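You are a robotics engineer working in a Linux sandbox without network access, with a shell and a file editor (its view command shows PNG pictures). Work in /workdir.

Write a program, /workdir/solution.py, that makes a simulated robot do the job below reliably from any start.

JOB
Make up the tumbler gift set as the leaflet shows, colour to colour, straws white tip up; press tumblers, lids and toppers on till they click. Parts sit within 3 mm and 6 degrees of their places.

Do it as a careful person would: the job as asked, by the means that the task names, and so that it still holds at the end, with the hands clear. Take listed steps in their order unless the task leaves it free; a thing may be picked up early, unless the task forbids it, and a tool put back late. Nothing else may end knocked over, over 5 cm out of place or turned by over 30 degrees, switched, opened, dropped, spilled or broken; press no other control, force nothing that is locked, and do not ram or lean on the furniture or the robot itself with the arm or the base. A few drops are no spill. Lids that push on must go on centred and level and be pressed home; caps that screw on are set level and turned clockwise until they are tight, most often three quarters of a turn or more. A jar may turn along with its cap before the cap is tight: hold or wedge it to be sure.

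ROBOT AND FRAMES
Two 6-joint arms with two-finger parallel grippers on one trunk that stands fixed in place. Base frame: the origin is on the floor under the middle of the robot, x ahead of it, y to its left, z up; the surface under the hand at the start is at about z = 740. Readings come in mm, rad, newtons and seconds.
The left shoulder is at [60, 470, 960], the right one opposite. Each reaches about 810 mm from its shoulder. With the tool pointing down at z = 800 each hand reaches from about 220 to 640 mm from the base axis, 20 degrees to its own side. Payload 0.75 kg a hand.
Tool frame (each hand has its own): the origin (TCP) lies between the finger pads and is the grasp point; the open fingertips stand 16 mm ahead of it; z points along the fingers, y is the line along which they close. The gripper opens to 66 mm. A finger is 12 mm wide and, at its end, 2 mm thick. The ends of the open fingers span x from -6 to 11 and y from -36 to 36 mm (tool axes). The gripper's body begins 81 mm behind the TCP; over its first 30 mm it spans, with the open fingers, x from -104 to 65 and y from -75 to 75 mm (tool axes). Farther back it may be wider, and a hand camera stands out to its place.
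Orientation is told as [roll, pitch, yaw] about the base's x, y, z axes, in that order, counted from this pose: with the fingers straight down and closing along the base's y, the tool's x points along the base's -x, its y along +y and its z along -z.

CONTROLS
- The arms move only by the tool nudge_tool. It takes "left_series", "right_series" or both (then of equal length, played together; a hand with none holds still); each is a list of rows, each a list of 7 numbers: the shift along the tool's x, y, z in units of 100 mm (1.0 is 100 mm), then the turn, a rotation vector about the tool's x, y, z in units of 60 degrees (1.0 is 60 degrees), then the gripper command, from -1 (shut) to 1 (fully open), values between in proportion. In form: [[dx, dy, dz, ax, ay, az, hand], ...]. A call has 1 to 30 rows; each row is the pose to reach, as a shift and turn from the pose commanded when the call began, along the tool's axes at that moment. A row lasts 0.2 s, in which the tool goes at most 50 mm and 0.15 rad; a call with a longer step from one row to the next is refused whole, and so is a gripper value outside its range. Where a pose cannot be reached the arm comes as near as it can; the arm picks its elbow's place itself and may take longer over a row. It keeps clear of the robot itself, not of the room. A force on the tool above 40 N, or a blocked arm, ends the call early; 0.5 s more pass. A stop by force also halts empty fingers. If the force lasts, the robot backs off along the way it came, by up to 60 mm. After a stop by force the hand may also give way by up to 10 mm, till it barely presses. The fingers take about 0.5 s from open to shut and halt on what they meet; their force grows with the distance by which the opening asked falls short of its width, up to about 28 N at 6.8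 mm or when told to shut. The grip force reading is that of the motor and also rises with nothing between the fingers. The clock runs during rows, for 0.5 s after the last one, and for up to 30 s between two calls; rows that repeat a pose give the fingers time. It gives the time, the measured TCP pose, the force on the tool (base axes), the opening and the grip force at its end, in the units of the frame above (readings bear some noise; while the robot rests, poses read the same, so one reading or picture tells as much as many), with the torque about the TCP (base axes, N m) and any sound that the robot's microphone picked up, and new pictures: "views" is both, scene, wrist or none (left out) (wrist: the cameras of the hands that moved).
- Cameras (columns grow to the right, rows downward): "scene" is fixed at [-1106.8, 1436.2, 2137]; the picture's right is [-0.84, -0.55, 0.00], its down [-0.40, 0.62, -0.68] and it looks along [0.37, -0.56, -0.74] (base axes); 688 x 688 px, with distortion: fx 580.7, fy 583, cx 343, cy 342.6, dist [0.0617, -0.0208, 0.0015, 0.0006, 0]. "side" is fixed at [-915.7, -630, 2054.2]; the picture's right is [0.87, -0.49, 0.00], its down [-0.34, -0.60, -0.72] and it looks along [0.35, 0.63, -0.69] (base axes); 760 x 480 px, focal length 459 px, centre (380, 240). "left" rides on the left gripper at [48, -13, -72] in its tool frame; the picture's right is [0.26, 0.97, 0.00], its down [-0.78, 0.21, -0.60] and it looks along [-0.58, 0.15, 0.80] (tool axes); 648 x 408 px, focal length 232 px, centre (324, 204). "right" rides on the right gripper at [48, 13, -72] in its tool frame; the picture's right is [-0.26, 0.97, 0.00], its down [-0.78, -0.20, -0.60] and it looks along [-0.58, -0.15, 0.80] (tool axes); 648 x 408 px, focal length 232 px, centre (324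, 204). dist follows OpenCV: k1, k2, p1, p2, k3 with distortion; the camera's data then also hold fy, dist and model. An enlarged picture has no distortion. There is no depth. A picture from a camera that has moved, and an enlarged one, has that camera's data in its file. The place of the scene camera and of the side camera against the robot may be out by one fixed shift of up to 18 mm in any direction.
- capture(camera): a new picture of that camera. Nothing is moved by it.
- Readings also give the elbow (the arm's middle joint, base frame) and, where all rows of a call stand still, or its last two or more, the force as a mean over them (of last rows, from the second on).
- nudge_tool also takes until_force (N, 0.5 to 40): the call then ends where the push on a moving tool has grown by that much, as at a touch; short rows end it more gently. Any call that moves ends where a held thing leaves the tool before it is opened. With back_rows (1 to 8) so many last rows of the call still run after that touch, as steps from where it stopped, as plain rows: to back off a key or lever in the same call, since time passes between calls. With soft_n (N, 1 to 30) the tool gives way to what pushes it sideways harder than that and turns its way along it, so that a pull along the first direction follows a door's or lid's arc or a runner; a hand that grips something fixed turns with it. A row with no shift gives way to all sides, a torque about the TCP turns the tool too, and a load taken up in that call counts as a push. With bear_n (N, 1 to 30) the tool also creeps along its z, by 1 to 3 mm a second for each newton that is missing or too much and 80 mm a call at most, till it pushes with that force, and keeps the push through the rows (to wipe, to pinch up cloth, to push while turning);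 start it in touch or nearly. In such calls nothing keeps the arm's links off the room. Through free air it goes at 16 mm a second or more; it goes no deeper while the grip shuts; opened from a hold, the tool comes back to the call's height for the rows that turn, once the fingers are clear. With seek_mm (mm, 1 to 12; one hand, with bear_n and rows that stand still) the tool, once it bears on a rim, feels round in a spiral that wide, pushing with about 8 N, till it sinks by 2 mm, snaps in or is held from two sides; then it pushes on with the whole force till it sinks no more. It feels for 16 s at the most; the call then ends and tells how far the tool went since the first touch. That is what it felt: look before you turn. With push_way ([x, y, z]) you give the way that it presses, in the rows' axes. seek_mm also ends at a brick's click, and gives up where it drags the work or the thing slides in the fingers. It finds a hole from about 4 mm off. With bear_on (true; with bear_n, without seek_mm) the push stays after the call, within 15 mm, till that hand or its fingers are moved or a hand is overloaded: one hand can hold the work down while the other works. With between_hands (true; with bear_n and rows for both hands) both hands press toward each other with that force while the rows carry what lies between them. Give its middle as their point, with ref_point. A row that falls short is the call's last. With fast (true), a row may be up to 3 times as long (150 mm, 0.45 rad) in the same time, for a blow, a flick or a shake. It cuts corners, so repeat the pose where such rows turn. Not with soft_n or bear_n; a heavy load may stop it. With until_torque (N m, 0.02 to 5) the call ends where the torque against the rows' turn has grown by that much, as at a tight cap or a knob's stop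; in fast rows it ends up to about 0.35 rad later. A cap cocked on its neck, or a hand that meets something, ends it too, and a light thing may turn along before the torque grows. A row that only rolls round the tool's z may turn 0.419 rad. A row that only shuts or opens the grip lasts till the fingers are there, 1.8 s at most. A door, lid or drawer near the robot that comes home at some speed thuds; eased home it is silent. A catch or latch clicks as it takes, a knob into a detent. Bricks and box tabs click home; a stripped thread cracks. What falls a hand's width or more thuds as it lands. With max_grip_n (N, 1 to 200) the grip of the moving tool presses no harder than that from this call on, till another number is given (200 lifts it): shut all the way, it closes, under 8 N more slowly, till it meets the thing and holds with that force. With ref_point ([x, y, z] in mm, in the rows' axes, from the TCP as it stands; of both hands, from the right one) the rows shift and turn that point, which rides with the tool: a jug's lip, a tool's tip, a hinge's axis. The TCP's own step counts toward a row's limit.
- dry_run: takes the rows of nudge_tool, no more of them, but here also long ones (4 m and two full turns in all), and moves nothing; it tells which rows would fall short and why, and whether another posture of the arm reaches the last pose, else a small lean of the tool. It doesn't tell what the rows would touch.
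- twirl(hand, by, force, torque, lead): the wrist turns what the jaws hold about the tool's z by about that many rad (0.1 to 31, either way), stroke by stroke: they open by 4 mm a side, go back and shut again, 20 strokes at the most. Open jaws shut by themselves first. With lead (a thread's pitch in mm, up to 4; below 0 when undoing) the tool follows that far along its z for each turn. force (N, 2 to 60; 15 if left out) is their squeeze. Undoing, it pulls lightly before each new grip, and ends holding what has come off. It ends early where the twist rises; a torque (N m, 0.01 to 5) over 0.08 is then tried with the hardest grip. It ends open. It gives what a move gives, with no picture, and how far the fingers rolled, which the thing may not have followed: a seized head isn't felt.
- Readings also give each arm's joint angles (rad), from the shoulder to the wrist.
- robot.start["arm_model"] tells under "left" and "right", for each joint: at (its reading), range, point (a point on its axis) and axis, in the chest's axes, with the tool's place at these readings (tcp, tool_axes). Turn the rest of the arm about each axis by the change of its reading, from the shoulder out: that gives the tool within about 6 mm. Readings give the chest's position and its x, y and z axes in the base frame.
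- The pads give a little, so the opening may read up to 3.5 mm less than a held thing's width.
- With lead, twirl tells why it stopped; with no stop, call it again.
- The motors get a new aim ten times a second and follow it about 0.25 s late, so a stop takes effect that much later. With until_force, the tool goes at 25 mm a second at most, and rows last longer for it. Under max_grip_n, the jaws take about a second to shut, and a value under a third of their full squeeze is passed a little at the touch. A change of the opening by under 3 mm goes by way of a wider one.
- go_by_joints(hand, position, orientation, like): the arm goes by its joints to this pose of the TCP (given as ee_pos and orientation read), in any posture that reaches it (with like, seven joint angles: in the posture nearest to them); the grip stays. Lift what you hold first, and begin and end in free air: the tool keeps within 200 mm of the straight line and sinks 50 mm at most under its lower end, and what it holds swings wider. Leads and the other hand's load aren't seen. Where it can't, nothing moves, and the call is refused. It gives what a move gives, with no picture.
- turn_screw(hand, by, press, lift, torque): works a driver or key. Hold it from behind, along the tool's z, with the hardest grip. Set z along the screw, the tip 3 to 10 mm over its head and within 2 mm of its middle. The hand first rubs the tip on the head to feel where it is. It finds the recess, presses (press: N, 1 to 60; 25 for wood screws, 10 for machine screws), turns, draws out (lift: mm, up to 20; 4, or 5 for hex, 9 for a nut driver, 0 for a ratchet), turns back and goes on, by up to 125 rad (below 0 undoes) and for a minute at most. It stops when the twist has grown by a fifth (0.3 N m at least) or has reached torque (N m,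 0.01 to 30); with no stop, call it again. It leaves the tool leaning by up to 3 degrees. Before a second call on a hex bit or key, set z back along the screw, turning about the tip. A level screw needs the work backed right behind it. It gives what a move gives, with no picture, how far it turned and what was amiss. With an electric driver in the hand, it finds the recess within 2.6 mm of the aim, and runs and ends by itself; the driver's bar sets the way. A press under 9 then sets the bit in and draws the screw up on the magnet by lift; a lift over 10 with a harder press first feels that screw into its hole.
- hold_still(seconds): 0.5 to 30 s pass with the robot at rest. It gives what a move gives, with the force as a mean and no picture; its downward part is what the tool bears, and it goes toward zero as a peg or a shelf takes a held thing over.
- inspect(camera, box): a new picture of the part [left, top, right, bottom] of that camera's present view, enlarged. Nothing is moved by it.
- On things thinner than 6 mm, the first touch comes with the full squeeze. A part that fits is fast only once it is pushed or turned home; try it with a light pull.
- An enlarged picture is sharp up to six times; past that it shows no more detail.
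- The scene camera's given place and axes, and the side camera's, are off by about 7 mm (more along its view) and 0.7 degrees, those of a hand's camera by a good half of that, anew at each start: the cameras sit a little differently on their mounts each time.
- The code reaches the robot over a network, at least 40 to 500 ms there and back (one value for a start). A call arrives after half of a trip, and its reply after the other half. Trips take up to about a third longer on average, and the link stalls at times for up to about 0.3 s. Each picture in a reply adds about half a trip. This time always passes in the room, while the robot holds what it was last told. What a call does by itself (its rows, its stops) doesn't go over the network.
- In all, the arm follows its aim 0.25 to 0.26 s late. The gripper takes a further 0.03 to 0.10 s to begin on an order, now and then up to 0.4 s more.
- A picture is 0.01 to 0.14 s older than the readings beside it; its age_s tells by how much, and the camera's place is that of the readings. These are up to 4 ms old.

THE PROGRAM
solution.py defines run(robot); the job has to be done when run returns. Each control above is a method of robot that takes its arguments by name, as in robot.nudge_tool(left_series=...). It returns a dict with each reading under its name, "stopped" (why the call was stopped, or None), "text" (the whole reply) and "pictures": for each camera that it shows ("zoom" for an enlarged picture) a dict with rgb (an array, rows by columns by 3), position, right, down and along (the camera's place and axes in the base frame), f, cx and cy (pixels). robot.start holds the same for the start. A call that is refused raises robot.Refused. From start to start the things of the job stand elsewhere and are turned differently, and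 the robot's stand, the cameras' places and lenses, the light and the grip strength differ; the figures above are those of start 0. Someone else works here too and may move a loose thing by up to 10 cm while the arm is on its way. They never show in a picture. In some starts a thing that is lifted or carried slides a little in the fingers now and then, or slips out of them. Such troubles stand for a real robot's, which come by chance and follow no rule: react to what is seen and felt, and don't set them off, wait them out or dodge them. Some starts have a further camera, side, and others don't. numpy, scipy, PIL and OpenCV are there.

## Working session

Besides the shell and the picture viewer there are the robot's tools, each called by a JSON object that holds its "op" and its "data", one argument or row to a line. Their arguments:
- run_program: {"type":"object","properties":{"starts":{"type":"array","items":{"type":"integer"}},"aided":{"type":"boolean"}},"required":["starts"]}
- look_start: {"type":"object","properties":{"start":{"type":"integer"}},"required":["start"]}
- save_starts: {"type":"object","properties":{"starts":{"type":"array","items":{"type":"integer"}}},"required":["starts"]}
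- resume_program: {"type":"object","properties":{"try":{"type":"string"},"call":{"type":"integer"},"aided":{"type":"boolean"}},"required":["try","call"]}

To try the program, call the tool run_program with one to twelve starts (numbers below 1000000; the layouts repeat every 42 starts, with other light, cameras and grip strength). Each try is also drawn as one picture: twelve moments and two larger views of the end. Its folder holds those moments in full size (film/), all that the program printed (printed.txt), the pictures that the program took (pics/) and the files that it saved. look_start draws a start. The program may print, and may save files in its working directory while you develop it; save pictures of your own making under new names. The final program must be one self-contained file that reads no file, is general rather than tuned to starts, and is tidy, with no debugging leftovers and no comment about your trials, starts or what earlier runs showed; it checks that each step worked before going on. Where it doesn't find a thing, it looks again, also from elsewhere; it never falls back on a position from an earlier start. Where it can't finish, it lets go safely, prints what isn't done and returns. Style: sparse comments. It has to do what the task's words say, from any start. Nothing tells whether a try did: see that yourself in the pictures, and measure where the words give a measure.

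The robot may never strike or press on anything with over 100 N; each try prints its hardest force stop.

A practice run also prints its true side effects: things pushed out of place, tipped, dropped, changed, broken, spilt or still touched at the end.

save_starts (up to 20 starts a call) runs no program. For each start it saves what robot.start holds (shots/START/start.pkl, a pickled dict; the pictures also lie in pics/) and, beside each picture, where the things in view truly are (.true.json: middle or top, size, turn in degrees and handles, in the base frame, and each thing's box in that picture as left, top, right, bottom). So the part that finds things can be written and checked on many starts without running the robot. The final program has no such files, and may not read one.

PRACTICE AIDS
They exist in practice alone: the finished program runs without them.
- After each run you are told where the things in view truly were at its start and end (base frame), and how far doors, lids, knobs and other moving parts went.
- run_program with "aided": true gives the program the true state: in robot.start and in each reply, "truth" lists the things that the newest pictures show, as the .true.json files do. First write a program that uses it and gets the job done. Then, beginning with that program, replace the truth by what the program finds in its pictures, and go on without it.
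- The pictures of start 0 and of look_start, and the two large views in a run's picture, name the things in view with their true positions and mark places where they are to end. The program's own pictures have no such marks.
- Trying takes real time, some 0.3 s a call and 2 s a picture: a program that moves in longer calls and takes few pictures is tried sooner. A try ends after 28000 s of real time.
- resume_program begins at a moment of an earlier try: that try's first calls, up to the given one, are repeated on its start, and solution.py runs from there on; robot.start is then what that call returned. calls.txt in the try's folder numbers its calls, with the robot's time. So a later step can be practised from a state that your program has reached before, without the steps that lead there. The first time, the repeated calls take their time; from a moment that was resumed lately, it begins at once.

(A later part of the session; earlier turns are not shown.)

```bash
cd /workdir; cat dev/src/7_plan.py; cat dev/src/5_pilot.py
```

```text
# ---------------------------------------------------------------- choosing how to take hold

# seat: height of the part's underside on what takes it; entry: how far it goes into that;
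# width: what the jaws meet; berth: their opening about it; press: the force that clicks it on;
# tips: how high the fingertips stay on a standing part; least: how high they must be to put it on;
# fallen: where along its axis a part that does not stand is gripped.
Handling = namedtuple('Handling', 'onto seat entry width berth press mass tips least fallen')
HANDLING = {
    'boot': Handling('stand', 22, 8, 60, 66, 0, 0.03, [14], 9, [13, 18]),
    'tumbler': Handling('boot', 4, 22, 53, 66, 16, 0.15, [104], 40, [45, 80]),
    'lid': Handling('tumbler', 122, 8, 54, 66, 16, 0.02, [10.8], 5.5, [13.2]),
    'straw': Handling('lid', -110, 128, 8, 30, 0, 0.0, [146, 106], 131, [152, 132, 112, 80, 45, 12]),
    'topper': Handling('straw', 155, 10, 23, 44, 12, 0.0, [11], 2, [16]),
}
TILTS = np.arange(-70, 70.1, 10) * DEG
ATTITUDES = Rotation.random(2500, random_state=0).as_matrix()

# A grip is the hand's tilt against the part's axis and the height of the grasp point on that axis.
Grips = namedtuple('Grips', 'tilt height')
Hold = namedtuple('Hold', 'arm height R skew', defaults=(0.0,))
Plan = namedtuple('Plan', 'cost hold spot meeting taker', defaults=(None, None, None, None))


def overhang(tilt):
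    """How far the fingertips reach below the grasp point."""
    return 4 * np.cos(tilt) + 5.5 * abs(np.sin(tilt))


def about_grip(points, R, height):
    """Points of a hand in the frame of the part that it holds."""
    return (points - GRIP) @ np.swapaxes(R, -1, -2) + UP * np.asarray(height)[..., None, None]


def grips_on(thing, standing=True):
    handling = HANDLING[thing.kind]
    choices = (TILTS, handling.tips) if standing else (YAWS, handling.fallen)
    tilt, height = (a.ravel() for a in np.meshgrid(*choices))
    height = height + standing * overhang(tilt)
    body = about_grip(block_points(1), attitude(0, tilt), height)
    beyond = abs(body[..., 2] - thing.height / 2) - thing.height / 2
    clear = np.maximum(norm(body[..., :2]) - thing.radius, beyond).min(1) > 12
    return Grips(tilt[clear], height[clear])


def grip_cost(thing, grips):
    """How ill each grip suits standing the part up and putting it on."""
    tilt = grips.tilt / DEG
    if thing.kind == 'straw':
        cost = np.where(tilt < 0, 2 + abs(tilt) / 25, ((tilt - 15) / 30) ** 2)
    else:
        cost = ((tilt - 10) / 22) ** 2
    high = grips.height - overhang(grips.tilt) >= HANDLING[thing.kind].least
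    return np.where(high & (abs(tilt) < (76 if thing.kind == 'straw' else 66)), cost, np.inf)


def rise(point, R, gap, floor):
    """How far a grasp point must be raised for the fingertips to stay on top of the floor."""
    return np.maximum(floor - 0.7 - point[..., 2] - (R[..., 2, :] @ (finger_points(gap)[:20] - GRIP).T).min(-1), 0)


class Planner(Scout):
    """Picks the arm and its grip for each part, and a change of grip where one will not do."""

    def base_of(self, thing):
        return self.stand if thing.kind == 'boot' else self.parts[HANDLING[thing.kind].onto, thing.colour]

    def mouth(self, thing):
        """The middle of the opening or tip at which the part goes onto its base."""
        base, handling = self.base_of(thing), HANDLING[thing.kind]
        p, R = self.world.pose(base)
        x = next(piece.x for piece in base.pieces if base is not self.stand or piece.paint == thing.colour)
        return p + R @ [x, 0, handling.seat + handling.entry]

    def seat(self, thing):
        """Where the middle of the part's underside belongs."""
        return self.mouth(thing) - UP * HANDLING[thing.kind].entry

    def grip_of(self, thing):
        axis = self.world.local(thing)[1][:, 2]
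        return Grips(np.array([np.arctan2(-axis[0], -axis[2])]), np.array([self.world.grasped(thing)]))

    def awkwardness(self, arm, points, R, gap, lifts, ignore):
        """Cost of each grasp point and attitude of the hand; inf where it cannot be taken."""
        cost = np.zeros(R.shape[:-2])
        for lift in lifts:
            q = self.world.joints(arm, points + lift - R @ GRIP, R)
            effort = strain(q)
            fit = np.isfinite(cost + effort)
            cost[~fit] = np.inf
            if not fit.any():
                break
            chain = self.world.chain(arm, q[fit])
            fingers, body, links = placed(chain, finger_points(gap)), placed(chain, arm.body), link_points(chain)
            near = distances(fingers, self.blocks(ignore)).min(-1)
            rest = np.minimum(self.clearance(body, [t for t in ignore if not t.seated]).min(-1),
                              self.clearance(links).min(-1) - LINK_RADIUS)
            tight = (8 * ramp(near, 10, 1) ** 2 + 10 * ramp(rest, 22, 4) ** 2
                     + 4 * ramp(self.terrain.clearance(fingers).min(-1), 6, -12)
                     + 8 * ramp(self.terrain.clearance(body).min(-1), 25, -25))
            cost[fit] = np.where((near > 1) & (rest > 4), np.maximum(cost[fit], effort[fit] + tight), np.inf)
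        return cost

    def ground_costs(self, arm, thing, grips, foot, axes=np.eye(3), floor=0.0, skew=0.0):
        """Costs, by grip and yaw, of holding a part that rests with these axes on `foot`."""
        berth = HANDLING[thing.kind].berth
        R = spin(2, skew) @ axes @ attitude(YAWS, grips.tilt[:, None])
        points = foot + axes[:, 2] * grips.height[:, None, None]
        raised, roll = rise(points, R, berth, floor), abs(R[..., 2, 1])
        fit = (raised < 3) & (roll < 0.2)
        cost = np.where(fit, raised + 8 * roll + abs(skew) / (5 * DEG), np.inf)
        cost[fit] += self.awkwardness(arm, (points + raised[..., None] * UP)[fit], R[fit], berth, (0, 50 * UP), (thing,))
        return cost

    def seat_costs(self, arm, thing, grips):
        handling = HANDLING[thing.kind]
        ignore = (thing,) if thing.kind == 'boot' else (thing, self.base_of(thing))
        return self.awkwardness(arm, self.seat(thing) + UP * grips.height[:, None, None],
                                attitude(YAWS, grips.tilt[:, None]), min(handling.width + 12, OPEN),
                                (0, (handling.entry + 28) * UP), ignore)

    def choices(self, thing):
        """The grips to be had on a part as it lies or is held, and for each arm their costs and holds."""
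        if thing.holder:
            grips = self.grip_of(thing)
            return grips, {arm: (np.array([0 if arm is thing.holder else np.inf]), [None]) for arm in self.arms}
        foot, R = self.world.pose(thing)
        standing = self.world.stands(thing)
        grips, axes, options = grips_on(thing, standing), np.eye(3) if standing else frame(R[:, 2]), {}
        foot = foot + (R[:, 2] - axes[:, 2]) * grips.height[0]
        # The closing jaws turn a small lying part square, so they may come askew to it.
        skews = np.array([0, -20, 20, -40, 40] if thing.radius < 15 and abs(axes[2, 2]) < 0.6 else [0]) * DEG
        R = np.hstack([spin(2, skew) @ axes @ attitude(YAWS, grips.tilt[:, None]) for skew in skews])
        floor = self.world.solid(thing)[:, 2].min()
        for arm in self.arms:
            costs = np.hstack([self.ground_costs(arm, thing, grips, foot, axes, floor, skew) for skew in skews])
            for hold in thing.tried:
                costs += 2.5 * (hold.arm is arm) * ramp((R * hold.R).sum((-1, -2)), 2.4, 3)
            options[arm] = costs.min(1), [Hold(arm, grips.height[i], R[i, k], skews[k // len(YAWS)])
                                          for i, k in enumerate(costs.argmin(1))]
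        return grips, options

    def free_spots(self, thing, rating, count):
        """The best rated places where a part can stand on bare ground with room about it."""
        spots = Terrain.SPOTS.reshape(-1, 3)
        room = distances(spots, [block._replace(top=np.inf) for block in self.blocks([thing])]) - thing.radius
        bare = self.terrain.bare_around().ravel() - thing.radius
        cost = np.where((room > 14) & (bare > 7), rating(spots) + 3 * ramp(room, 60, 14) + ramp(bare, 25, 7), np.inf)
        found = []
        while len(found) < count and np.isfinite(cost.min()):
            found.append(spots[cost.argmin()])
            cost[norm(spots - found[-1]) < 45] = np.inf
        return found

    @contextmanager
    def foresight(self, thing):
        """Imagine that the parts which go before this one are on the stand already."""
        world = self.world
        earlier = {part: (part.p, part.R, part.holder) for part in self.parts.values()
                   if KINDS.index(part.kind) < KINDS.index(thing.kind) and not part.seated and not thing.counts['steps']}
        x, P = world.x.copy(), world.P.copy()
        try:
            for part in earlier:
                world.put(part, self.seat(part), np.eye(3), [0] * 6)
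            yield
        finally:
            world.x, world.P = x, P
            for part, state in earlier.items():
                part.p, part.R, part.holder = state

    def onward(self, thing):
        """For each arm, the cost of putting a part on with each grip that it offers standing."""
        grips = grips_on(thing)
        return {arm: self.seat_costs(arm, thing, grips).min(1) + grip_cost(thing, grips) for arm in self.arms}

    def way_out(self, thing):
        """A plan that moves a part ahead of its turn, if the growing set would shut it in."""
        with self.foresight(thing):
            grips, options = self.choices(thing)
            later = min((costs + grip_cost(thing, grips)).min() for costs, _ in options.values())
            onward = self.onward(thing)
        plans = self.relays(thing, *self.choices(thing), onward) if later > 7 else []
        DBG.note(f'  later {thing} {later:.1f}', np.array([plan.cost for plan in plans]))  #D
        return min((plan for plan in plans if plan.cost < later - 1), key=lambda plan: plan.cost, default=None)

    def plan(self, thing):
        grips, options = self.choices(thing)
        plans = []
        for arm, (costs, holds) in options.items():
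            total = costs + self.seat_costs(arm, thing, grips).min(1) + grip_cost(thing, grips)
            plans.append(Plan(total.min(), holds[total.argmin()]))
        for detours, beyond in ((self.relays, 8), (self.handovers, 8 if thing.kind == 'straw' else 22)):
            if min(plan.cost for plan in plans) > beyond + 4 * thing.counts['regrips']:
                plans += [plan._replace(cost=plan.cost + 4 * thing.counts['regrips'])
                          for plan in detours(thing, grips, options, self.onward(thing))]
        best = min(plans, key=lambda plan: plan.cost)
        if not np.isfinite(best.cost):
            raise Mishap(f'the {thing} is out of reach')
        return best

    def relays(self, thing, grips, options, onward):
        """Plans that stand the part on the bench on the way and take it anew."""
        if thing.kind == 'straw':
            return []
        leaning = grip_cost(thing, grips)
        first = min(self.arms, key=lambda arm: (options[arm][0] + leaning).min())
        second = min(self.arms, key=lambda arm: onward[arm].min())
        costs, holds = options[first]

        def stretch(spots):
            return sum(np.maximum(norm((spots - shoulder(arm.side))[:, :2]) - 530, 0) ** 2 for arm in (first, second)) / 3000

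        plans = []
        for spot in self.free_spots(thing, stretch, 8 * np.isfinite(costs + leaning).any()):
            out = costs + leaning + self.ground_costs(first, thing, grips, spot).min(1)
            with self.foresight(thing):
                on = (onward[second] + self.ground_costs(second, thing, grips_on(thing), spot).min(1)).min()
            plans.append(Plan(2 + max(out.min(), on) + 0.4 * min(out.min(), on), holds[out.argmin()], spot))
        return plans

    def handovers(self, thing, grips, options, onward):
        """Plans that pass the part from hand to hand in the air."""
        plans, fresh = [], grips_on(thing)
        for giver, (costs, holds) in options.items():
            again = grip_cost(thing, fresh)
            if thing.kind == 'straw' and np.isfinite(costs).any():
                again = np.array([(self.crowding(self.other(giver), thing, Grips(*grip), fresh).min(1) + onward[giver]).min()
                                  for grip in zip(*fresh)])
            later = np.minimum(onward[self.other(giver)], 14 + again)
            given = {i: Grips(grips.tilt[i], grips.height[i]) for i in np.argsort(costs)[:60] if costs[i] < np.inf}
            pairs = {i: self.crowding(giver, thing, grip, fresh) + later[:, None] for i, grip in given.items()}
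            meetings = self.meetings(giver, thing) if given else None
            for i in sorted(given, key=lambda i: 0.5 * costs[i] + pairs[i].min())[:16]:
                plan = self.meet(giver, thing, given[i], fresh, pairs[i], *meetings)
                plans.append(plan._replace(cost=2 + 0.5 * costs[i] + plan.cost, hold=holds[i]))
        return plans

    def meetings(self, giver, thing):
        """Costs, grasp points and attitudes with which an arm can hold a part out to the other."""
        spots = np.array(list(itertools.product((300, 380, 460), (-70, 0, 70), (850, 930, 1030))), float)
        room = np.minimum(self.clearance(spots, [thing]), self.terrain.clearance(spots))
        cost = np.where(room > 55, (spots[:, 2] - 850) / 120, np.inf)[:, None]
        cost = cost + 0.6 * strain(inverse(giver.side, spots[:, None] - ATTITUDES @ GRIP, ATTITUDES))
        spot, turn = np.nonzero(cost < 5)
        keep = np.random.default_rng(0).permutation(len(spot))[:1500]
        spots, R = spots[spot[keep]], ATTITUDES[turn[keep]]
        cost = self.awkwardness(giver, spots, R, HANDLING[thing.kind].berth, (0, -80 * R[..., 2]), [thing])
        cost = 0.6 * cost + (spots[:, 2] - 850) / 120
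        return cost[cost < 6], spots[cost < 6], R[cost < 6]

    def crowding(self, giver, thing, given, fresh):
        """Cost of a second hand on a held part, by its grip and its yaw about the part."""
        fingers, taker = finger_points(HANDLING[thing.kind].berth), self.other(giver)
        trees = [cKDTree(about_grip(points, attitude(0, given.tilt), given.height)) for points in (fingers, giver.body)]
        R, spare = attitude(YAWS, fresh.tilt[:, None]), np.inf
        for points, margins in ((fingers, (8, 20)), (taker.body, (20, 26))):
            points = about_grip(points, R, fresh.height[:, None])
            for tree, margin in zip(trees, margins):
                spare = np.minimum(spare, tree.query(points, distance_upper_bound=margin + 12)[0].min(-1) - margin)
        return np.where(spare > 0, 4 * ramp(spare, 12, 0), np.inf)

    def meet(self, giver, thing, given, fresh, pairs, costs, spots, R):
        """The best meeting of the hands for one grip of the giver."""
        taker, berth = self.other(giver), HANDLING[thing.kind].berth
        grip, yaw = np.unravel_index(np.argsort(pairs, axis=None)[:min(np.isfinite(pairs).sum(), 40)], pairs.shape)
        if not len(grip) or not len(costs):
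            return Plan(np.inf)
        axes = (R @ attitude(0, given.tilt).T)[:, None]
        points = spots[:, None] + axes[..., 2] * (fresh.height[grip] - given.height)[:, None]
        taking = axes @ attitude(YAWS[yaw], fresh.tilt[grip])
        ends = spots[:, None] + axes[..., 2] * (np.linspace(0, thing.height, 5) - given.height)[:, None]
        costs = costs + 10 * ramp(self.clearance(ends, [thing]).min(1) - thing.radius, 30, 0)
        costs = costs[:, None] + pairs[grip, yaw]
        rough = costs + 0.6 * strain(inverse(taker.side, points - taking @ GRIP, taking))
        best = np.unravel_index(np.argsort(rough, axis=None)[:60], rough.shape)
        total = costs[best] + 0.6 * self.awkwardness(taker, points[best], taking[best], berth,
                                                     (0, -80 * taking[best][..., 2]), [thing])
        i, k = (index[total.argmin()] for index in best)
        return Plan(total.min(), meeting=(spots[i], R[i]), taker=Hold(taker, fresh.height[grip[k]], taking[i, k]))


def strain(q):
    """How ill a posture suits fine work; inf where the arm cannot take it."""
    cost = (4 * ramp(q[..., 2], 0.8, 0.42) ** 2 + 4 * ramp(q[..., 4], 0.6, 0.24) ** 2
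            + 0.5 * q[..., 3] ** 2 + 0.35 * q[..., 5] ** 2)
    return np.where(within_limits(q) & (q[..., 2] > 0.42), cost, np.inf)


YAWS = np.arange(-180, 180, 10) * DEG
CRUISE = 1040.0


class Pilot:
    """Moves the hands about the bench without touching anything, and looks with their cameras."""

    def __init__(self, robot):
        self.robot = robot
        self.driver = Driver(robot)
        self.arms = self.driver.arms
        self.world = World(self.arms)
        self.terrain = Terrain.unseen()
        self.parked = set()
        self.bound_for, self.retreats = {}, {}
        self.cautions = []

    def other(self, arm):
        return self.arms[arm is self.arms[0]]

    def held(self, arm):
        return next((thing for thing in self.world.things if thing.holder is arm), None)

    def blocks(self, ignore=()):
        found = TRUNK + self.cautions
        found += [Block(*thing.last[:2], thing.last[2] + thing.height / 2, thing.radius + 5)
                  for thing in self.world.things if thing.p is None and thing.last is not None]
        for thing in self.world.known():
            if thing.holder or thing in ignore:
                continue
            p, R = self.world.pose(thing)
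            if thing.kind == 'stand':
                found.append(Block(*p[:2], p[2] + 22, 0, bearing(R[:, 0]), 130, 61))
                found += [Block(*(p + R[:, 0] * ring.x)[:2], p[2] + ring.top, ring.radius) for ring in thing.pieces]
            else:
                lean = R[:, 2] * thing.height / 2
                top = p[2] + max(2 * lean[2], 0) + thing.radius * norm(R[:2, 2])
                found.append(Block(*(p + lean)[:2], top, thing.radius, bearing(lean), norm(lean[:2])))
        return found

    def hull(self, arm):
        """Points on the hand and on what it holds, in tool axes."""
        points, thing = [finger_points(arm.gap), finger_points(max(arm.gap, arm.jaws)), arm.body], self.held(arm)
        if thing:
            p, R = self.world.local(thing)
            ring = spin(2, np.arange(12) * np.pi / 6)[..., 0] * thing.radius
            points += [p + (ring + z * UP) @ R.T for z in np.linspace(0, thing.height, int(thing.height / 20) + 2)]
        return np.unique(np.vstack(points), axis=0)

    def from_arm(self, arm, points):
        """Distance of points from an arm, where it stands and where it is about to go."""
        chain = self.world.chain(arm, np.array([arm.q] + self.bound_for.get(arm, [])))
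        hand, links = (cKDTree(part.reshape(-1, 3)).query(points, distance_upper_bound=150)[0]
                       for part in (placed(chain, self.hull(arm)), link_points(chain)))
        return np.minimum(hand - 6, links - LINK_RADIUS)

    def clearance(self, points, ignore=()):
        return np.minimum(distances(points, self.blocks(ignore)), points[..., 2] - TRAY_FLOOR)

    def path_room(self, arm, path):
        chain = self.world.chain(arm, path)
        room = 60
        for points, radius in ((placed(chain, self.hull(arm)), 0), (link_points(chain), LINK_RADIUS)):
            nearest = np.min([self.clearance(points), self.terrain.clearance(points),
                              self.from_arm(self.other(arm), points)], 0)
            room = np.minimum(room, nearest.min(-1) - radius)
        return room

    def grip_pose(self, arm):
        p, R = self.world.tool(arm)
        return p + R @ GRIP, R

    def reading_for(self, arm, point, R):
        q = self.world.joints(arm, point - R @ GRIP, R)
        if not np.isfinite(q).all():
            raise Mishap(f'the {arm.name} hand cannot reach there')
        return q

    def line(self, arm, points, R, step=10.0, free=True):
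        """Move the grasp point along straight lines through the given points."""
        start, axes = self.grip_pose(arm)
        path = []
        for point in np.reshape(points, (-1, 3)):
            turn = rotvec(R @ axes.T)
            shares = eased(int(max(1.5 * norm(point - start) / step, 1.5 * norm(turn) / 0.06)) + 2)
            path.append(self.reading_for(arm, start + np.outer(shares, point - start),
                                         rotation(np.outer(shares, turn)) @ axes))
            start, axes = point, R
        self.parked.discard(arm)
        self.driver.follow(arm, np.vstack(path), free)

    def raised(self, arm, q, height, pull=0):
        """The pose q at least so high, and drawn in towards the shoulder by `pull` or as far as need be."""
        chain = forward(arm.side, q)
        inward = unit((shoulder(arm.side) - chain.p) * [1, 1, 0])
        points = chain.p + UP * max(height - chain.p[2], 0) + np.outer(pull + np.arange(0, 200, 10), inward)
        options = inverse(arm.side, points, chain.R)
        options = options[within_limits(options) & (options[:, 2] > 0.4)]
        return options[0] if len(options) and (pull or height > chain.p[2]) else q

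    def regain(self, arm):
        """After a stop, the arm's command is known again only by an absolute move."""
        if not arm.in_step:
            self.driver.jump(arm, self.raised(arm, arm.q, forward(arm.side, arm.q).p[2] + 5))

    def travel(self, arm, q):
        """Go to the readings q by the shortest way that keeps clear of everything."""
        self.parked.discard(arm)
        self.retreats.pop(arm, None)
        self.regain(arm)
        ends = self.path_room(arm, np.array([arm.q, q]))
        low = forward(arm.side, np.array([arm.q, q])).p[:, 2].min() - 1
        best = -np.inf, None
        detours = itertools.product(np.arange(0, max(1200 - low, 60), 30), (0, 80, 160))
        for lift, pull in sorted(detours, key=sum):
            stops = [arm.q, self.raised(arm, arm.q, low + lift), self.raised(arm, arm.q, low + lift, pull),
                     self.raised(arm, q, low + lift, pull), self.raised(arm, q, low + lift), q]
            legs = [(a, b) for a, b in zip(stops, stops[1:]) if abs(a - b).max() > 0]
            dense = np.vstack([swept(arm.side, a, b, 0.5) for a, b in legs])
            points = forward(arm.side, dense).p
            aside = norm((points[:, None] - points[[0, -1]])[..., :2])
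            wanted = (np.where(ends < 0, ends * ramp(aside, 25, 10), ends) - 3 + 0.12 * aside).min(1).clip(max=24)
            spare = (self.path_room(arm, dense) - wanted).min()
            if spare > -18 and spare - (lift + pull) / 60 > best[0]:
                best = spare - (lift + pull) / 60, legs
                note = f'  travel {arm.name} lift {lift:.0f} pull {pull} spare {spare:.0f} ends'  #D
            if spare >= -1:
                best = 0, legs
                note = f'  travel {arm.name} lift {lift:.0f} pull {pull} spare {spare:.0f} ends'  #D
                break
        DBG.note(note if best[1] else 'no way', ends)  #D
        if not best[1]:
            raise Mishap(f'there is no clear way for the {arm.name} arm')
        pace = 0.7 if self.held(arm) else 1.0
        self.driver.follow(arm, np.vstack([swept(arm.side, a, b, pace) for a, b in best[1]]))

    def park(self, arm):
        if arm not in self.parked:
            arm.jaws = arm.jaws if self.held(arm) else OPEN
            self.travel(arm, self.reading_for(arm, np.array([330, -500.0 * arm.side, CRUISE]), attitude(0, 0)))
            self.parked.add(arm)

    def vantage(self, arm, point, wish, ignore=()):
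        """Cost and readings of the best pose for seeing a point.

        `wish` rates the line of sight: its heading, slope, length and angle from the fingers.
        """
        yaw, tilt, gaze, reach = (a.ravel() for a in np.meshgrid(
            YAWS, np.arange(-10, 61, 10) * DEG, np.array([10, 17, 24, 31, 40]) * DEG,
            [170, 220, 280, 340, 400, 480, 580]))
        R = attitude(yaw, tilt)
        ray = (R @ unit(np.c_[-np.sin(gaze), 0 * gaze - 0.13 * arm.side, np.cos(gaze)])[..., None])[..., 0]
        q = self.world.joints(arm, point - reach[:, None] * ray - R @ camera_mount(arm.side)[0], R)
        cost = wish(bearing(ray), -np.arcsin(ray[:, 2]), reach, gaze) + 0.4 * strain(q)
        order = np.argsort(cost)[:min(np.isfinite(cost).sum(), 600)]
        shares = np.linspace(0.15, 0.9, 16)
        best = np.inf, None
        for chunk in (order[k:k + 40] for k in range(0, len(order), 40)):
            if cost[chunk[0]] > best[0]:
                break
            sight = point - ((1 - shares)[:, None] * (reach[:, None] * ray)[chunk, None])
            hiding = np.minimum(distances(sight, self.blocks(ignore)), self.from_arm(self.other(arm), sight))
            room = self.path_room(arm, q[chunk])
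            total = cost[chunk] + 6 * ramp((hiding / shares).min(1), 25, -10) + 3 * ramp(room, 50, 25)
            total[room < 25] = np.inf
            best = min(best, (total.min(), q[chunk[total.argmin()]]), key=lambda option: option[0])
        return best

    def picture(self, arm, subjects=()):
        """A picture from the arm's camera, enlarged about the given points."""
        world = self.world
        for each in self.arms:
            world.drift(each, each.q)
        p, R = world.camera(arm, arm.q)
        whole = self.robot.start['pictures'][arm.name]
        size = np.array(whole['rgb'].shape[1::-1])
        d, box = (np.reshape(subjects, (-1, 3)) - p) @ R, None
        if len(d) and d[:, 2].min() > 20:
            uv = np.clip([whole['cx'], whole['cy']] + whole['f'] * d[:, :2] / d[:, 2:], 0, size)
            share = max(((np.ptp(uv, axis=0) + 24) / size).max(), whole['f'] / d[:, 2].mean() / 4, 0.2)
            if share < 0.85:
                half = share * size / 2
                middle = np.clip((uv.min(0) + uv.max(0)) / 2, half, size - half)
                box = np.r_[middle - half, middle + half].round().astype(int).tolist()
        return world.view(arm, self.driver.shoot(arm, box))

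    def look(self, arm, things, subjects=(), others=3):
        """Fit the given things, and a few of their neighbours, to a new picture."""
        world = self.world
        view = self.picture(arm, subjects)
        DBG.look(self, view, things)  #D
        fits = {thing: world.fit(view, thing) for thing in things}
        for thing, fit in fits.items():
            if thing.holder and fit.seen >= 8 and not matches(fit):
                DBG.note('  retry', fit)  #D
                before = world.local(thing)[0]
                fits[thing] = world.refit(view, thing) or fit
                if norm(world.local(thing)[0] - before) > 15:
                    raise Mishap(f'the {thing} has shifted in the fingers')
                world.slacken(thing, 1.5 * (not matches(fits[thing])))
        self.align(view, others, things)
        DBG.looked(self, view, fits)  #D
        return fits

    def align(self, view, count, done=()):
        """Fit the nearest things that stand in a picture, which also tells where the camera is."""
        world = self.world
        near = {thing: norm(world.pose(thing)[0] - view.p) for thing in world.known()
                if not thing.holder and thing.kind != 'socket' and thing not in done}
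        for thing in sorted(near, key=near.get):
            if count and near[thing] < 550 and view.sees(world.solid(thing)).any():
                count -= matches(world.fit(view, thing))
```

```bash
cd /workdir; cat dev/src/2_vision.py
```

```text
# ---------------------------------------------------------------- the parts

COLOURS = ('pink', 'teal', 'purple')
HUES = {'pink': (326, 21), 'teal': (177, 19), 'purple': (259, 22), 'wood': (26, 13), 'yellow': (49, 12)}
RING_PITCH = 86.0

# A part is a stack of tubes about its axis, told from the middle of its underside.
Piece = namedtuple('Piece', 'paint bore radius foot top bevel_foot bevel_top rough x', defaults=(0.0, 0.0, 1.0, 0.0))


def pieces_of(kind, colour):
    if kind == 'stand':
        return [Piece(c, 31.2, 35.3, 22, 30, x=RING_PITCH * (i - 1)) for i, c in enumerate(colour)]
    return {
        'boot': [Piece(colour, 0, 30, 0, 26, 1.5, 0.9)],
        'tumbler': [Piece('swirl', 0, 26.75, 0, 126.7, 1.5), Piece('plain', 24.6, 26.6, 126.7, 130),
                    Piece('mouth', 0, 23.6, 128.9, 129)],
        'lid': [Piece(colour, 0, 27, 8.4, 18), Piece('hidden', 0, 23.3, 0, 8.4)],
        'socket': [Piece('hidden', 5, 8, 0, 30)],
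        'straw': [Piece(colour, 0, 4, 0, 145.5, 0.8), Piece('plain', 0, 4.1, 145.5, 164, rough=1.3),
                  Piece('hidden', 0, 3.9, 164, 164.8), Piece('black', 0, 3.0, 164.8, 164.9, rough=1.5)],
        'topper': [Piece(colour, 0, 8.95, 0, 11, 0.3), Piece(colour, 0, 12, 11, 24.2, 2.9, 4.2, 3.0),
                   Piece('yellow', 0, 4.0, 24.6, 26.9, 0, 1.4, 1.5)],
    }[kind]


class Thing:
    def __init__(self, kind, colour, index):
        self.kind, self.colour = kind, colour
        self.slot = slice(index, index + 6)
        self.pieces = pieces_of(kind, colour)
        self.height = max(piece.top for piece in self.pieces)
        self.radius = max(piece.radius for piece in self.pieces)
        self.p = self.R = self.last = self.holder = None
        self.seated = self.clicked = False
        self.counts, self.tried, self.vantages = Counter(), [], []

    def __str__(self):
        return self.kind if self.kind == 'stand' else f'{self.colour} {self.kind}'


def piece_points(piece, margin=0.0, count=12, heights=2):
    """Rings of points about a piece, in the part's frame."""
    ring = spin(2, np.arange(count) * 2 * np.pi / count)[..., 0] * max(piece.radius + margin, 0)
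    return np.vstack([ring + [piece.x, 0, z] for z in np.linspace(piece.foot, piece.top, heights)])


def piece_outline(piece, eye, spacing):
    """Points and outward normals of a piece's silhouette, seen from `eye` in the part's frame."""
    r, a, b = piece.radius, piece.bevel_foot, piece.bevel_top
    bore = piece.bore * (piece.paint in COLOURS)
    corners = [(bore, piece.foot), (r - a, piece.foot), (r, piece.foot + a), (r, piece.top - b), (r - b, piece.top)]
    corners += [(bore + 1.5, piece.top), (bore, piece.top - 1.5)] if bore else [(0, piece.top)]
    corners = np.array(list(dict.fromkeys(corners)), float)
    faces = unit((np.roll(corners, -1, 0) - corners)[:, ::-1] * [1, -1])
    centre = np.array([piece.x, 0, 0])
    eye = eye - centre
    angles = np.linspace(0, 2 * np.pi, int(np.clip(2 * np.pi * r / spacing, 16, 72)), endpoint=False)
    radial = np.stack([np.cos(angles), np.sin(angles), 0 * angles], 1)
    points, normals = [], []
    for i, (reach, z) in enumerate(corners):
        if reach > 0:
            ring = reach * radial + z * UP
            before, after = (f[0] * radial + f[1] * UP for f in (faces[i - 1], faces[i]))
            s, t = ((eye - ring) * before).sum(1), ((eye - ring) * after).sum(1)
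            points.append(ring[s * t < 0])
            normals.append((before * abs(t)[:, None] + after * abs(s)[:, None])[s * t < 0])
    length = piece.top - b - piece.foot - a
    if norm(eye[:2]) > r + 1 and length > 2:
        count = int(np.clip(length / spacing, 1, 30))
        heights = piece.foot + a + (np.arange(count) + 0.5) * length / count
        for way in (1, -1):
            angle = np.arctan2(eye[1], eye[0]) + way * np.arccos(r / norm(eye[:2]))
            out = np.array([np.cos(angle), np.sin(angle), 0])
            points.append(r * out + np.outer(heights, UP))
            normals.append(np.tile(out, (count, 1)))
    return np.concatenate(points) + centre, unit(np.concatenate(normals))


def entries(offset, rays, axis, bore, radius, foot, top):
    """How far rays go before they enter tubes, from origins at `offset` from the tubes; inf where they miss."""
    height, climb = (offset * axis).sum(-1), (rays * axis).sum(-1) + 1e-12
    a, b = 1 - climb ** 2 + 1e-12, (rays * offset).sum(-1) - height * climb
    c = (offset ** 2).sum(-1) - height ** 2
    ends = (foot - height) / climb, (top - height) / climb
    with np.errstate(invalid='ignore'):
        outer, inner = (np.sqrt(b * b - a * (c - r ** 2)) for r in (radius, bore))
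        enter = np.maximum(np.minimum(*ends), (-b - outer) / a)
        leave = np.minimum(np.maximum(*ends), (-b + outer) / a)
        enter = np.where(abs(enter * a + b) < inner, (-b + inner) / a, enter)
        return np.where((enter < leave) & (enter > 0), enter, np.inf)


def first_hits(eye, rays, tubes, skip=None):
    """Index of the tube that each ray meets first, or -1."""
    centre = np.array([p + R[:, 0] * piece.x for _, piece, p, R in tubes])
    axis = np.array([R[:, 2] for *_, R in tubes])
    enter = entries(eye - centre, rays[:, None], axis, *np.array([piece[1:5] for _, piece, *_ in tubes], float).T)
    enter[:, np.arange(len(tubes)) == skip] = np.inf
    return np.where(np.isfinite(enter.min(1)), enter.argmin(1), -1)


# ---------------------------------------------------------------- pictures


def tint(image, colour):
    a = image[..., 0] - (image[..., 1] + image[..., 2]) / 2
    b = (image[..., 1] - image[..., 2]) * 0.866
    chroma = np.hypot(a, b)
    hue, width = HUES[colour]
    off = abs((np.arctan2(b, a) / DEG - hue + 180) % 360 - 180)
    return ramp(off, 1.3 * width, 0.7 * width) * ramp(chroma / (image.max(-1) + 1), 0.15, 0.3) * ramp(chroma, 6, 14)


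def white_balance(rgb):
    image = rgb.astype(np.float32)
    high, low = image.max(2), image.min(2)
    grey = image[(high > 90) & (high < 245) & (high - low < 0.25 * high)]
    if len(grey) < 500:
        return np.ones(3, np.float32)
    return 1 / np.median(grey / grey.mean(1, keepdims=True), 0)


def closed(mask, gap):
    size = 2 * int(gap / 2) + 3
    return cv2.morphologyEx(mask, cv2.MORPH_CLOSE, np.ones((size, size), np.uint8))


def sample(image, uv):
    uv = uv.astype(np.float32)
    return cv2.remap(image, uv[..., 0], uv[..., 1], cv2.INTER_LINEAR, borderMode=cv2.BORDER_REPLICATE)


class View:
    """A hand camera's picture. The filter keeps its place p and axes R up to date."""

    def __init__(self, arm, picture):
        self.arm, self.q = arm, arm.q.copy()
        self.image = picture['rgb'].astype(np.float32) * arm.balance
        self.f = picture['f']
        self.centre = np.array([picture['cx'], picture['cy']]) - 0.5
        self.p = self.R = self.free = self.hands = None
        self.tints = {}

    def tint(self, colour):
        if colour not in self.tints:
            self.tints[colour] = tint(cv2.GaussianBlur(self.image, (0, 0), 0.7), colour).astype(np.float32)
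        return self.tints[colour]

    def field(self, paint, colour, scale):
        """A picture that is high where the paint shows."""
        if paint in ('mouth', 'plain'):
            return -5 * np.log(self.image.mean(2) + 15)
        if paint == 'black':
            return ramp(self.image.max(2), 90, 45)
        if paint == 'swirl':
            return closed(self.tint(colour), 10 * scale)
        return self.tint(paint)

    def depth(self, points):
        return (points - self.p) @ self.R[:, 2]

    def project(self, points):
        d = (points - self.p) @ self.R
        return self.centre + self.f * d[..., :2] / np.maximum(d[..., 2:], 1)

    def mask(self, hulls):
        """Mark as hidden what is dark and lies where the hands should be, and note how far off they are."""
        hands = np.full(self.image.shape[:2], 9999, np.float32)
        for hull in sorted(hulls, key=lambda hull: -self.depth(hull).min()):
            if self.depth(hull).max() > 10:
                corners = np.clip(self.project(hull), -20000, 20000).astype(np.int32)
                cv2.fillConvexPoly(hands, cv2.convexHull(corners), self.depth(hull).min())
        smooth = cv2.blur(self.image, (3, 3))
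        hidden = (cv2.erode(hands, np.ones((5, 5))) < 9999) & (smooth.max(2) < 85) & (np.ptp(smooth, axis=2) < 40)
        hidden[[0, -1]] = hidden[:, [0, -1]] = True
        hands[[0, -1]] = hands[:, [0, -1]] = 0
        self.free = 1 - cv2.dilate(hidden.astype(np.float32), np.ones((9, 9)))
        self.hands = cv2.erode(hands, np.ones((13, 13)))

    def pixels(self, points):
        uv = np.rint(np.clip(self.project(points), 0, np.array(self.free.shape[::-1]) - 1)).astype(int)
        return uv[..., 1], uv[..., 0]

    def read(self, picture, points):
        """The picture's values at points in space; zero outside it."""
        pixels = self.pixels(points)
        return picture[pixels] * self.free[pixels] * (self.depth(points) > 20)

    def sees(self, points):
        pixels, depth = self.pixels(points), self.depth(points)
        return (depth > 20) & ((self.free[pixels] > 0) | (depth < self.hands[pixels] - 3))

    def edges(self, uv, normal, paint, colour, window, scale):
        """Offsets along the normals to the best edge of that paint, and where one was found."""
        margin = int(max(7, 6.5 * scale))
        steps = np.arange(-round(2 * window) - margin, round(2 * window) + margin + 1) / 2
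        lines = uv[:, None] + steps[:, None] * normal[:, None]
        tangent = (normal[:, ::-1] * [1, -1])[:, None]
        strip = sum(sample(self.image, lines + k * tangent) for k in (-1, 0, 1)) / 3
        change = 2 * np.gradient(strip, axis=1)
        rise = change.mean(2)
        whole = np.sqrt(((change - rise[..., None]) ** 2).sum(2) + 0.3 * rise ** 2)
        own = tint(strip, paint if paint in HUES else colour or 'wood')

        def at(values, *shifts):
            return np.max([values[:, margin + k:len(steps) - margin + k] for k in shifts], 0)

        def calm(way):
            return 1 / (1 + (at(whole, *way * np.arange(5, margin)) / 3.5) ** 2)

        strength = np.maximum(at(rise, 0), 0) / 2 if paint == 'black' else at(whole, 0)
        if paint in HUES:
            score = at(own, -3, -5) * at(1 - own, 5, 6)
        elif paint == 'black':
            score = ramp(at(strip.max(2), -4), 80, 50)
        elif paint == 'mouth':
            score = 2 * calm(-1) * ramp(at(strip.max(2), -5), 160, 100)
        elif paint == 'swirl':
            score = 1.5 * calm(1) * (1 - at(own, 5))
        else:
            score = np.maximum(1.5 * calm(1), at(own, 5)) * (1 - at(own, -5))
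        steps = steps[margin:-margin]
        score = score * strength * np.exp(-0.5 * (steps / window) ** 2)
        score[:, 1:-1] *= (strength[:, 1:-1] >= strength[:, 2:]) & (strength[:, 1:-1] >= strength[:, :-2])
        best, rows = score[:, 1:-1].argmax(1) + 1, np.arange(len(uv))
        a, b, c = (strength[rows, best + k] for k in (-1, 0, 1))
        return steps[best] + 0.25 * np.clip((a - c) / (a - 2 * b + c - 1e-6), -1, 1), score[rows, best] > 2.5

    def best_shift(self, uv, normal, field, spread, width):
        """The shift in the picture that puts `field` inside an outline and not outside it."""
        reach = min(3 * np.sqrt(np.linalg.eigvalsh(spread)[-1]) + 1, 60)
        ticks = np.linspace(-reach, reach, 2 * int(min(reach, 20)) + 1)
        shifts = np.stack(np.meshgrid(ticks, ticks), -1).reshape(-1, 2)
        width = max(width, 0.6 * (ticks[1] - ticks[0]))
        field = cv2.GaussianBlur(field, (0, 0), 0.6 * width)
        points = uv + shifts[:, None]
        score = np.clip(sample(field, points - width * normal) - sample(field, points + width * normal), -1, 1).mean(1)
        unlikely = (shifts @ np.linalg.inv(spread + np.eye(2)) * shifts).sum(1)
        return shifts[(score - 0.008 * unlikely).argmax()]


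# ---------------------------------------------------------------- the filter

ARM_SPREAD = np.r_[np.array([0.8, 0.8, 0.8, 2.5, 2.5, 3.0]) * DEG, np.array([0.1, 0.15, 0.4, 0.4]) * DEG,
                   4, 4, 4, [0.25 * DEG] * 3, [0.9] * 3, [0.18 * DEG] * 3]
OFFSET, FLEX, MOUNT, DRIFT = slice(0, 6), slice(6, 10), slice(10, 16), slice(16, 22)

Outline = namedtuple('Outline', 'paint points normals rough', defaults=(1.0,))
Fit = namedtuple('Fit', 'seen share surprise')
MATCH = 0.45


def matches(fit, least=MATCH):
    return fit.seen >= 8 and fit.share > least and fit.surprise < 40


class World:
    """Each arm's joint offsets, flex, camera mount and drift, and the pose of every thing."""

    def __init__(self, arms):
        self.arms = arms
        self.things = []
        self.x = np.zeros(2 * len(ARM_SPREAD))
        self.P = np.diag(np.tile(ARM_SPREAD, 2) ** 2)
        self.drifted_at = {arm: arm.q for arm in arms}

    def add(self, kind, colour):
        thing = Thing(kind, colour, len(self.x))
        self.x, self.P = np.pad(self.x, (0, 6)), np.pad(self.P, (0, 6))
        self.things.append(thing)
        return thing

    def known(self):
        return [thing for thing in self.things if thing.p is not None]

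    def part(self, arm, which):
        start = self.arms.index(arm) * len(ARM_SPREAD)
        return slice(start + which.start, start + which.stop)

    def bend(self, arm, q):
        load = gravity(arm.side, q)
        return self.x[self.part(arm, OFFSET)] + load * np.pad(self.x[self.part(arm, FLEX)], 1)

    def chain(self, arm, q):
        """Where the arm truly is when its joints read q."""
        chain = forward(arm.side, q + self.bend(arm, q))
        drift = self.x[self.part(arm, DRIFT)]
        return chain._replace(p=chain.p + drift[:3], R=rotation(drift[3:]) @ chain.R)

    def tool(self, arm):
        return self.chain(arm, arm.q)[:2]

    def joints(self, arm, p, R):
        """The readings at which the tool truly has this pose."""
        drift = self.x[self.part(arm, DRIFT)]
        true = inverse(arm.side, p - drift[:3], rotation(-drift[3:]) @ R)
        return true - self.bend(arm, true - self.bend(arm, true))

    def camera(self, arm, q):
        p, R = self.chain(arm, q)[:2]
        place, axes = camera_mount(arm.side)
        mount = self.x[self.part(arm, MOUNT)]
        return p + R @ (place + mount[:3]), R @ rotation(mount[3:]) @ axes

    def local(self, thing):
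        change = self.x[thing.slot]
        return thing.p + change[:3], rotation(change[3:]) @ thing.R

    def pose(self, thing):
        p, R = self.local(thing)
        if thing.holder:
            at, axes = self.tool(thing.holder)
            return at + axes @ p, axes @ R
        return p, R

    def point(self, thing, height):
        p, R = self.pose(thing)
        return p + R[:, 2] * height

    def grasped(self, thing):
        """How far up its axis a held part has the grasp point."""
        p, R = self.local(thing)
        return (GRIP - p) @ R[:, 2]

    def stands(self, thing):
        return self.pose(thing)[1][2, 2] > np.cos(15 * DEG)

    def solid(self, thing, margin=0.0):
        """Points whose convex hull holds the thing."""
        p, R = self.pose(thing)
        if thing.kind == 'stand':
            return p + np.array(list(itertools.product((-130, 130), (-61, 61), (0, 30)))) @ R.T
        return p + np.vstack([piece_points(piece, margin) for piece in thing.pieces]) @ R.T

    def scene(self):
        return [(thing, self.pose(thing), self.solid(thing)) for thing in self.known() if not thing.holder]

    def put(self, thing, p, R, spread, holder=None, pivot=0.0):
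        """Start a thing's estimate afresh, in the base frame or in the holder's tool frame."""
        thing.p, thing.R, thing.holder = np.array(p, float), R, holder
        self.x[thing.slot] = self.P[thing.slot] = self.P[:, thing.slot] = 0
        self.loosen(thing, spread, pivot)

    def tie(self, thing, base, p, spread, pivot=0.0):
        """Stand a thing upright at p, with an estimate that follows that of its base."""
        self.put(thing, p, np.eye(3), spread, pivot=pivot)
        follow = carried(np.eye(6), p - self.pose(base)[0])
        self.P[thing.slot] += follow @ self.P[base.slot]
        self.P[:, thing.slot] += self.P[:, base.slot] @ follow.T

    def forget(self, thing):
        thing.last = self.point(thing, thing.height / 2)
        thing.p, thing.holder, thing.seated = None, None, False

    def loosen(self, thing, spread, pivot=0.0):
        twists = carried(np.diag(np.array(spread, float) * [1, 1, 1, DEG, DEG, DEG]), -pivot * thing.R[:, 2])
        self.P[thing.slot, thing.slot] += twists @ twists.T

    def slacken(self, thing, amount):
        """A held part may have shifted between the fingers."""
        self.loosen(thing, amount * np.array([1.0, 0.2, 1.0, 0.4, 1.5, 0.4]), self.grasped(thing))

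    def jostle(self, things, spread):
        """These things may have shifted as one."""
        shifts = np.zeros((len(self.x), 2))
        for thing in things:
            shifts[thing.slot][:2] = spread * np.eye(2)
        self.P += shifts @ shifts.T

    def drift(self, arm, q, at_least=0.0):
        """The part of the arm's error that no model holds is renewed as the arm moves."""
        before, now = forward(arm.side, self.drifted_at[arm]), forward(arm.side, q)
        way = norm(now.p - before.p) + 200 * norm(rotvec(now.R @ before.R.T))
        keep = np.exp(-max(way + 4, at_least) / 250)
        part = self.part(arm, DRIFT)
        self.x[part] *= keep
        self.P[part] *= keep
        self.P[:, part] *= keep
        self.P[part, part] += np.diag(ARM_SPREAD[DRIFT] ** 2) * (1 - keep ** 2)
        self.drifted_at[arm] = q

    def hand_twists(self, arm, q, point):
        chain = self.chain(arm, q)
        joints = np.vstack([levers(arm.side, chain, point).T, chain.axes.T])
        twists = np.zeros((6, len(self.x)))
        twists[:, self.part(arm, OFFSET)] = joints
        twists[:, self.part(arm, FLEX)] = (joints * gravity(arm.side, q))[:, 1:5]
        twists[:, self.part(arm, DRIFT)] = carried(np.eye(6), point - chain.p)
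        return twists, np.kron(np.eye(2), chain.R)

    def thing_twists(self, thing, point):
        twists, turned = np.zeros((6, len(self.x))), np.eye(6)
        if thing.holder:
            twists, turned = self.hand_twists(thing.holder, thing.holder.q, point)
        twists[:, thing.slot] = carried(turned, point - self.pose(thing)[0])
        return twists

    def twists(self, view, thing, point):
        """How a thing (None: the camera's own fingers) moves against the camera with the state."""
        twists, turned = self.hand_twists(view.arm, view.q, point)
        twists = self.thing_twists(thing, point) - twists if thing else 0 * twists
        twists[:, self.part(view.arm, MOUNT)] = -carried(turned, point - view.p)
        return twists

    def doubt(self, thing, base, point):
        """Size and heading of the greatest level uncertainty between two things at a point."""
        twists = (self.thing_twists(thing, point) - self.thing_twists(base, point))[:2]
        sizes, ways = np.linalg.eigh(twists @ self.P @ twists.T)
        return np.sqrt(sizes[1]), np.arctan2(ways[1, 1], ways[0, 1])

    def aim(self, view):
        view.p, view.R = self.camera(view.arm, view.q)

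    def view(self, arm, picture):
        view = View(arm, picture)
        self.aim(view)
        hulls = []
        for other in self.arms:
            chain = self.chain(other, other.q)
            parts = finger_hulls(other.gap)
            if other is not arm:
                parts += [np.array(list(itertools.product(*block))) for block in hand_blocks(other.side)]
                parts = [part + 4 * np.sign(part - part.mean(0)) for part in parts]
            hulls += [chain.p + part @ chain.R.T for part in parts]
        view.mask(hulls)
        return view

    def outlines(self, view, thing):
        """The stretches of a thing's silhouette that nothing hides and that stand out."""
        tubes = [(other, piece, *pose) for other in self.known() for pose in [self.pose(other)]
                 for piece in other.pieces]
        shades = np.array([other.colour if piece.paint == 'swirl' else piece.paint
                           for other, piece, *_ in tubes] + [''])
        found = []
        for i, (other, piece, p, R) in enumerate(tubes):
            if other is not thing or piece.paint == 'hidden':
                continue
            pixel = max(view.depth(p + R @ [piece.x, 0, (piece.foot + piece.top) / 2]), 40) / view.f
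            if piece.paint == 'plain' and pixel > 0.8 or piece.radius < 3 * pixel:
                continue
            points, normals = piece_outline(piece, (view.p - p) @ R, 5 * pixel)
            points, normals = p + points @ R.T, normals @ R.T
            inner = first_hits(view.p, unit(points - normals - view.p), tubes)
            outer = first_hits(view.p, unit(points + max(1.5, 3 * pixel) * normals - view.p), tubes,
                               None if piece.bore else i)
            keep = view.sees(points) & (inner == i) & (shades[outer] != shades[i])
            if piece.paint == 'swirl':
                keep &= (shades[outer] != 'plain') & (shades[outer] != 'mouth')
            if keep.any():
                found.append(Outline(piece.paint, points[keep], normals[keep], piece.rough))
        return found

    def finger_outlines(self, view):
        p, R = self.chain(view.arm, view.q)[:2]
        found = []
        for (a, b, out), way in itertools.product(FINGER_EDGES, (1, -1)):
            a, b = (p + R @ ((np.array(end) + [0, view.arm.gap / 2, 0]) * [1, way, 1]) for end in (a, b))
            normal = unit(np.cross(a - view.p, b - view.p))
            normal *= np.sign(normal @ R @ (np.array(out) * [1, way, 1]))
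            found.append(Outline('black', a + np.outer(np.linspace(0.12, 0.88, 8), b - a), np.tile(normal, (8, 1))))
        return found

    def fit(self, view, thing, least=MATCH):
        """Fit a thing's outline to a picture; a fit that matches updates the filter."""
        before, tries = self.x, []
        for lead in ('mouth', 'plain', 'swirl', None) if thing and thing.kind == 'tumbler' else ('any', None):
            self.x = before
            tries.append(self.descend(view, thing, lead) + (self.x,))
            if matches(tries[-1][0], 0.7) or tries[0][0].seen < 6:
                break
        result, update, self.x = max(tries, key=lambda option: option[0].share - option[0].surprise / 200)
        if matches(result, least):
            self.P = self.P - update[0] @ update[1] @ update[0].T
            self.P = (self.P + self.P.T) / 2
        else:
            self.x = before
        self.aim(view)
        return result

    def refit(self, view, thing):
        """Fit a held part anew: slid down in the fingers or, if it has been astray, end for end."""
        (p, R), before = self.local(thing), (self.x, self.P, thing.p, thing.R)
        down = unit(self.tool(thing.holder)[1][2] * [-1, 0, -1])
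        starts = [(p + slide * down, R) for slide in range(0, 36, 5)]
        if thing.last is not None and thing.kind in ('tumbler', 'straw'):
            starts += [(p + (thing.height + slide) * R[:, 2], R * [1, -1, -1]) for slide in range(-12, 13, 4)]
        trials = [(8, None, before)]
        for p, R in starts:
            self.x, self.P = before[0].copy(), before[1].copy()
            self.put(thing, p, R, [4, 0.7, 4, 1.5, 6, 1.5], thing.holder, (GRIP - p) @ R[:, 2])
            fit = self.fit(view, thing, 0.6)
            DBG.note('    refit', p, R[:, 2], f'{fit.seen} {fit.share:.2f} {fit.surprise:.0f}')  #D
            if matches(fit, 0.6):
                trials.append((fit.seen * (2 * fit.share - 1) - fit.surprise / 4, fit, (self.x, self.P, p, R)))
        _, fit, (self.x, self.P, thing.p, thing.R) = max(trials, key=lambda trial: trial[0])
        self.aim(view)
        return fit

    def descend(self, view, thing, lead):
        """Shift the outline of the leading paint as a whole, then let it close in on the edges."""
        before, result, update = self.x, Fit(0, 0.0, 0.0), None
        for window in (None if lead else 6, 4, 2.5, 2):
            self.aim(view)
            outlines = self.outlines(view, thing) if thing else self.finger_outlines(view)
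            seen = sum(len(o.points) for o in outlines)
            if seen < 6:
                return Fit(seen, 0.0, 0.0), None
            if not window:
                leading = [o for o in outlines if o.paint == lead and len(o.points) > 25]
                outlines = leading or [o for o in outlines if o.paint not in ('plain', 'yellow')]
            origin = self.pose(thing)[0] if thing else view.p
            twists = self.twists(view, thing, origin)
            spread = twists @ self.P @ twists.T
            rows = self.edge_rows(view, thing, outlines, origin, spread, window)
            if rows is None:
                continue
            in_hand = thing is not None and thing.holder is view.arm
            depth = (self.point(thing, self.grasped(thing)) - view.p) * 0.3 / thing.radius if in_hand else np.zeros(3)
            information, pull, share = solve_edges(rows, spread, twists @ (self.x - before), depth)
            gain = np.linalg.inv(np.eye(6) + information @ spread)
            self.x = before + self.P @ twists.T @ gain @ pull
            result = Fit(seen, share, gain @ pull @ spread @ gain @ pull)
            update = self.P @ twists.T, gain @ information
        return result, update

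    def edge_rows(self, view, thing, outlines, origin, spread, window):
        """For each outline: offsets in pixels, their gradients, validity, scale and roughness."""
        rows = []
        for paint, points, normals, rough in outlines:
            uv, normal = view.project(points), unit((normals @ view.R)[:, :2])
            d = (points - view.p) @ view.R
            scale = view.f / np.median(d[:, 2])
            slope = np.c_[normal, -(normal * d[:, :2]).sum(1) / d[:, 2]] * view.f / d[:, 2:] @ view.R.T
            gradient = np.c_[slope, np.cross(points - origin, slope)]
            if window:
                offsets, found = view.edges(uv, normal, paint, thing and thing.colour,
                                            window * max(1, scale / 2.5), scale)
            elif thing and len(uv) >= 6:
                across = scale * view.R[:, :2].T @ carried(np.eye(6), points.mean(0) - origin)[:3]
                shift = view.best_shift(uv, normal, view.field(paint, thing.colour, scale),
                                        across @ spread @ across.T, 1.2 if thing.kind == 'stand' else 2.0)
                offsets, found, scale = normal @ shift, np.ones(len(uv), bool), 2 * scale + 6
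            else:
                continue
            rows.append((offsets, gradient, found, scale * rough, rough))
        return rows or None

    def find_mount(self, view):
        """Place the camera on its hand by the edges of the open fingers."""
        ticks = np.arange(-14, 14.1, 1.5)
        shifts = np.array(list(itertools.product(ticks, repeat=3)))
        R = self.chain(view.arm, view.q).R
        dark = cv2.GaussianBlur(ramp(view.image.max(2), 95, 55).astype(np.float32), (0, 0), 1.5)
        score = -0.013 * (shifts ** 2).sum(1)
        for _, points, normals, _ in self.finger_outlines(view):
            uv, normal = view.project(points - (shifts @ R.T)[:, None]), unit((normals @ view.R)[:, :2])
            score += (sample(dark, uv - 3 * normal) - sample(dark, uv + 3 * normal)).sum(1)
        self.x[self.part(view.arm, MOUNT)][:3] += shifts[score.argmax()]
        return matches(self.fit(view, None))


def solve_edges(rows, spread, moved, depth):
    """Robustly boil edge offsets down to information on the relative pose.

    Each outline may be a little off and a little fat or thin, and the whole may seem off by `depth`.
    """
    offsets, gradient, found = (np.concatenate([row[k] for row in rows]) for k in range(3))
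    group = np.concatenate([np.full(len(row[0]), i) for i, row in enumerate(rows)])
    scales, rough = np.array([row[3:] for row in rows]).T
    slack = np.c_[0.12 * rough[group, None] * gradient[:, :3], (0.25 + 0.08 * scales)[group]]
    slack = (slack[:, None] * np.eye(len(rows))[group][..., None]).reshape(len(group), -1)
    slack = np.c_[slack, gradient[:, :3] @ depth]
    design, wanted = np.c_[gradient, slack], offsets + gradient @ moved
    tolerance = np.maximum(0.9, 0.3 * scales)[group]
    base = found / (0.55 * tolerance) ** 2 / np.maximum(1, np.bincount(group) / 14)[group]
    misfit = offsets / 2
    for _ in range(4):
        weight = base / (1 + (misfit / tolerance) ** 2) ** 2
        square, pull = design.T @ (design * weight[:, None]), design.T @ (weight * wanted)
        loose = np.linalg.inv(square[6:, 6:] + np.eye(slack.shape[1]))
        information = square[:6, :6] - square[:6, 6:] @ loose @ square[6:, :6]
        firm = pull[:6] - square[:6, 6:] @ loose @ pull[6:]
        step = spread @ np.linalg.solve(np.eye(6) + information @ spread, firm)
        misfit = wanted - design @ np.r_[step, loose @ (pull[6:] - square[6:, :6] @ step)]
    return information, firm, (found & (abs(misfit) < tolerance)).mean()
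```

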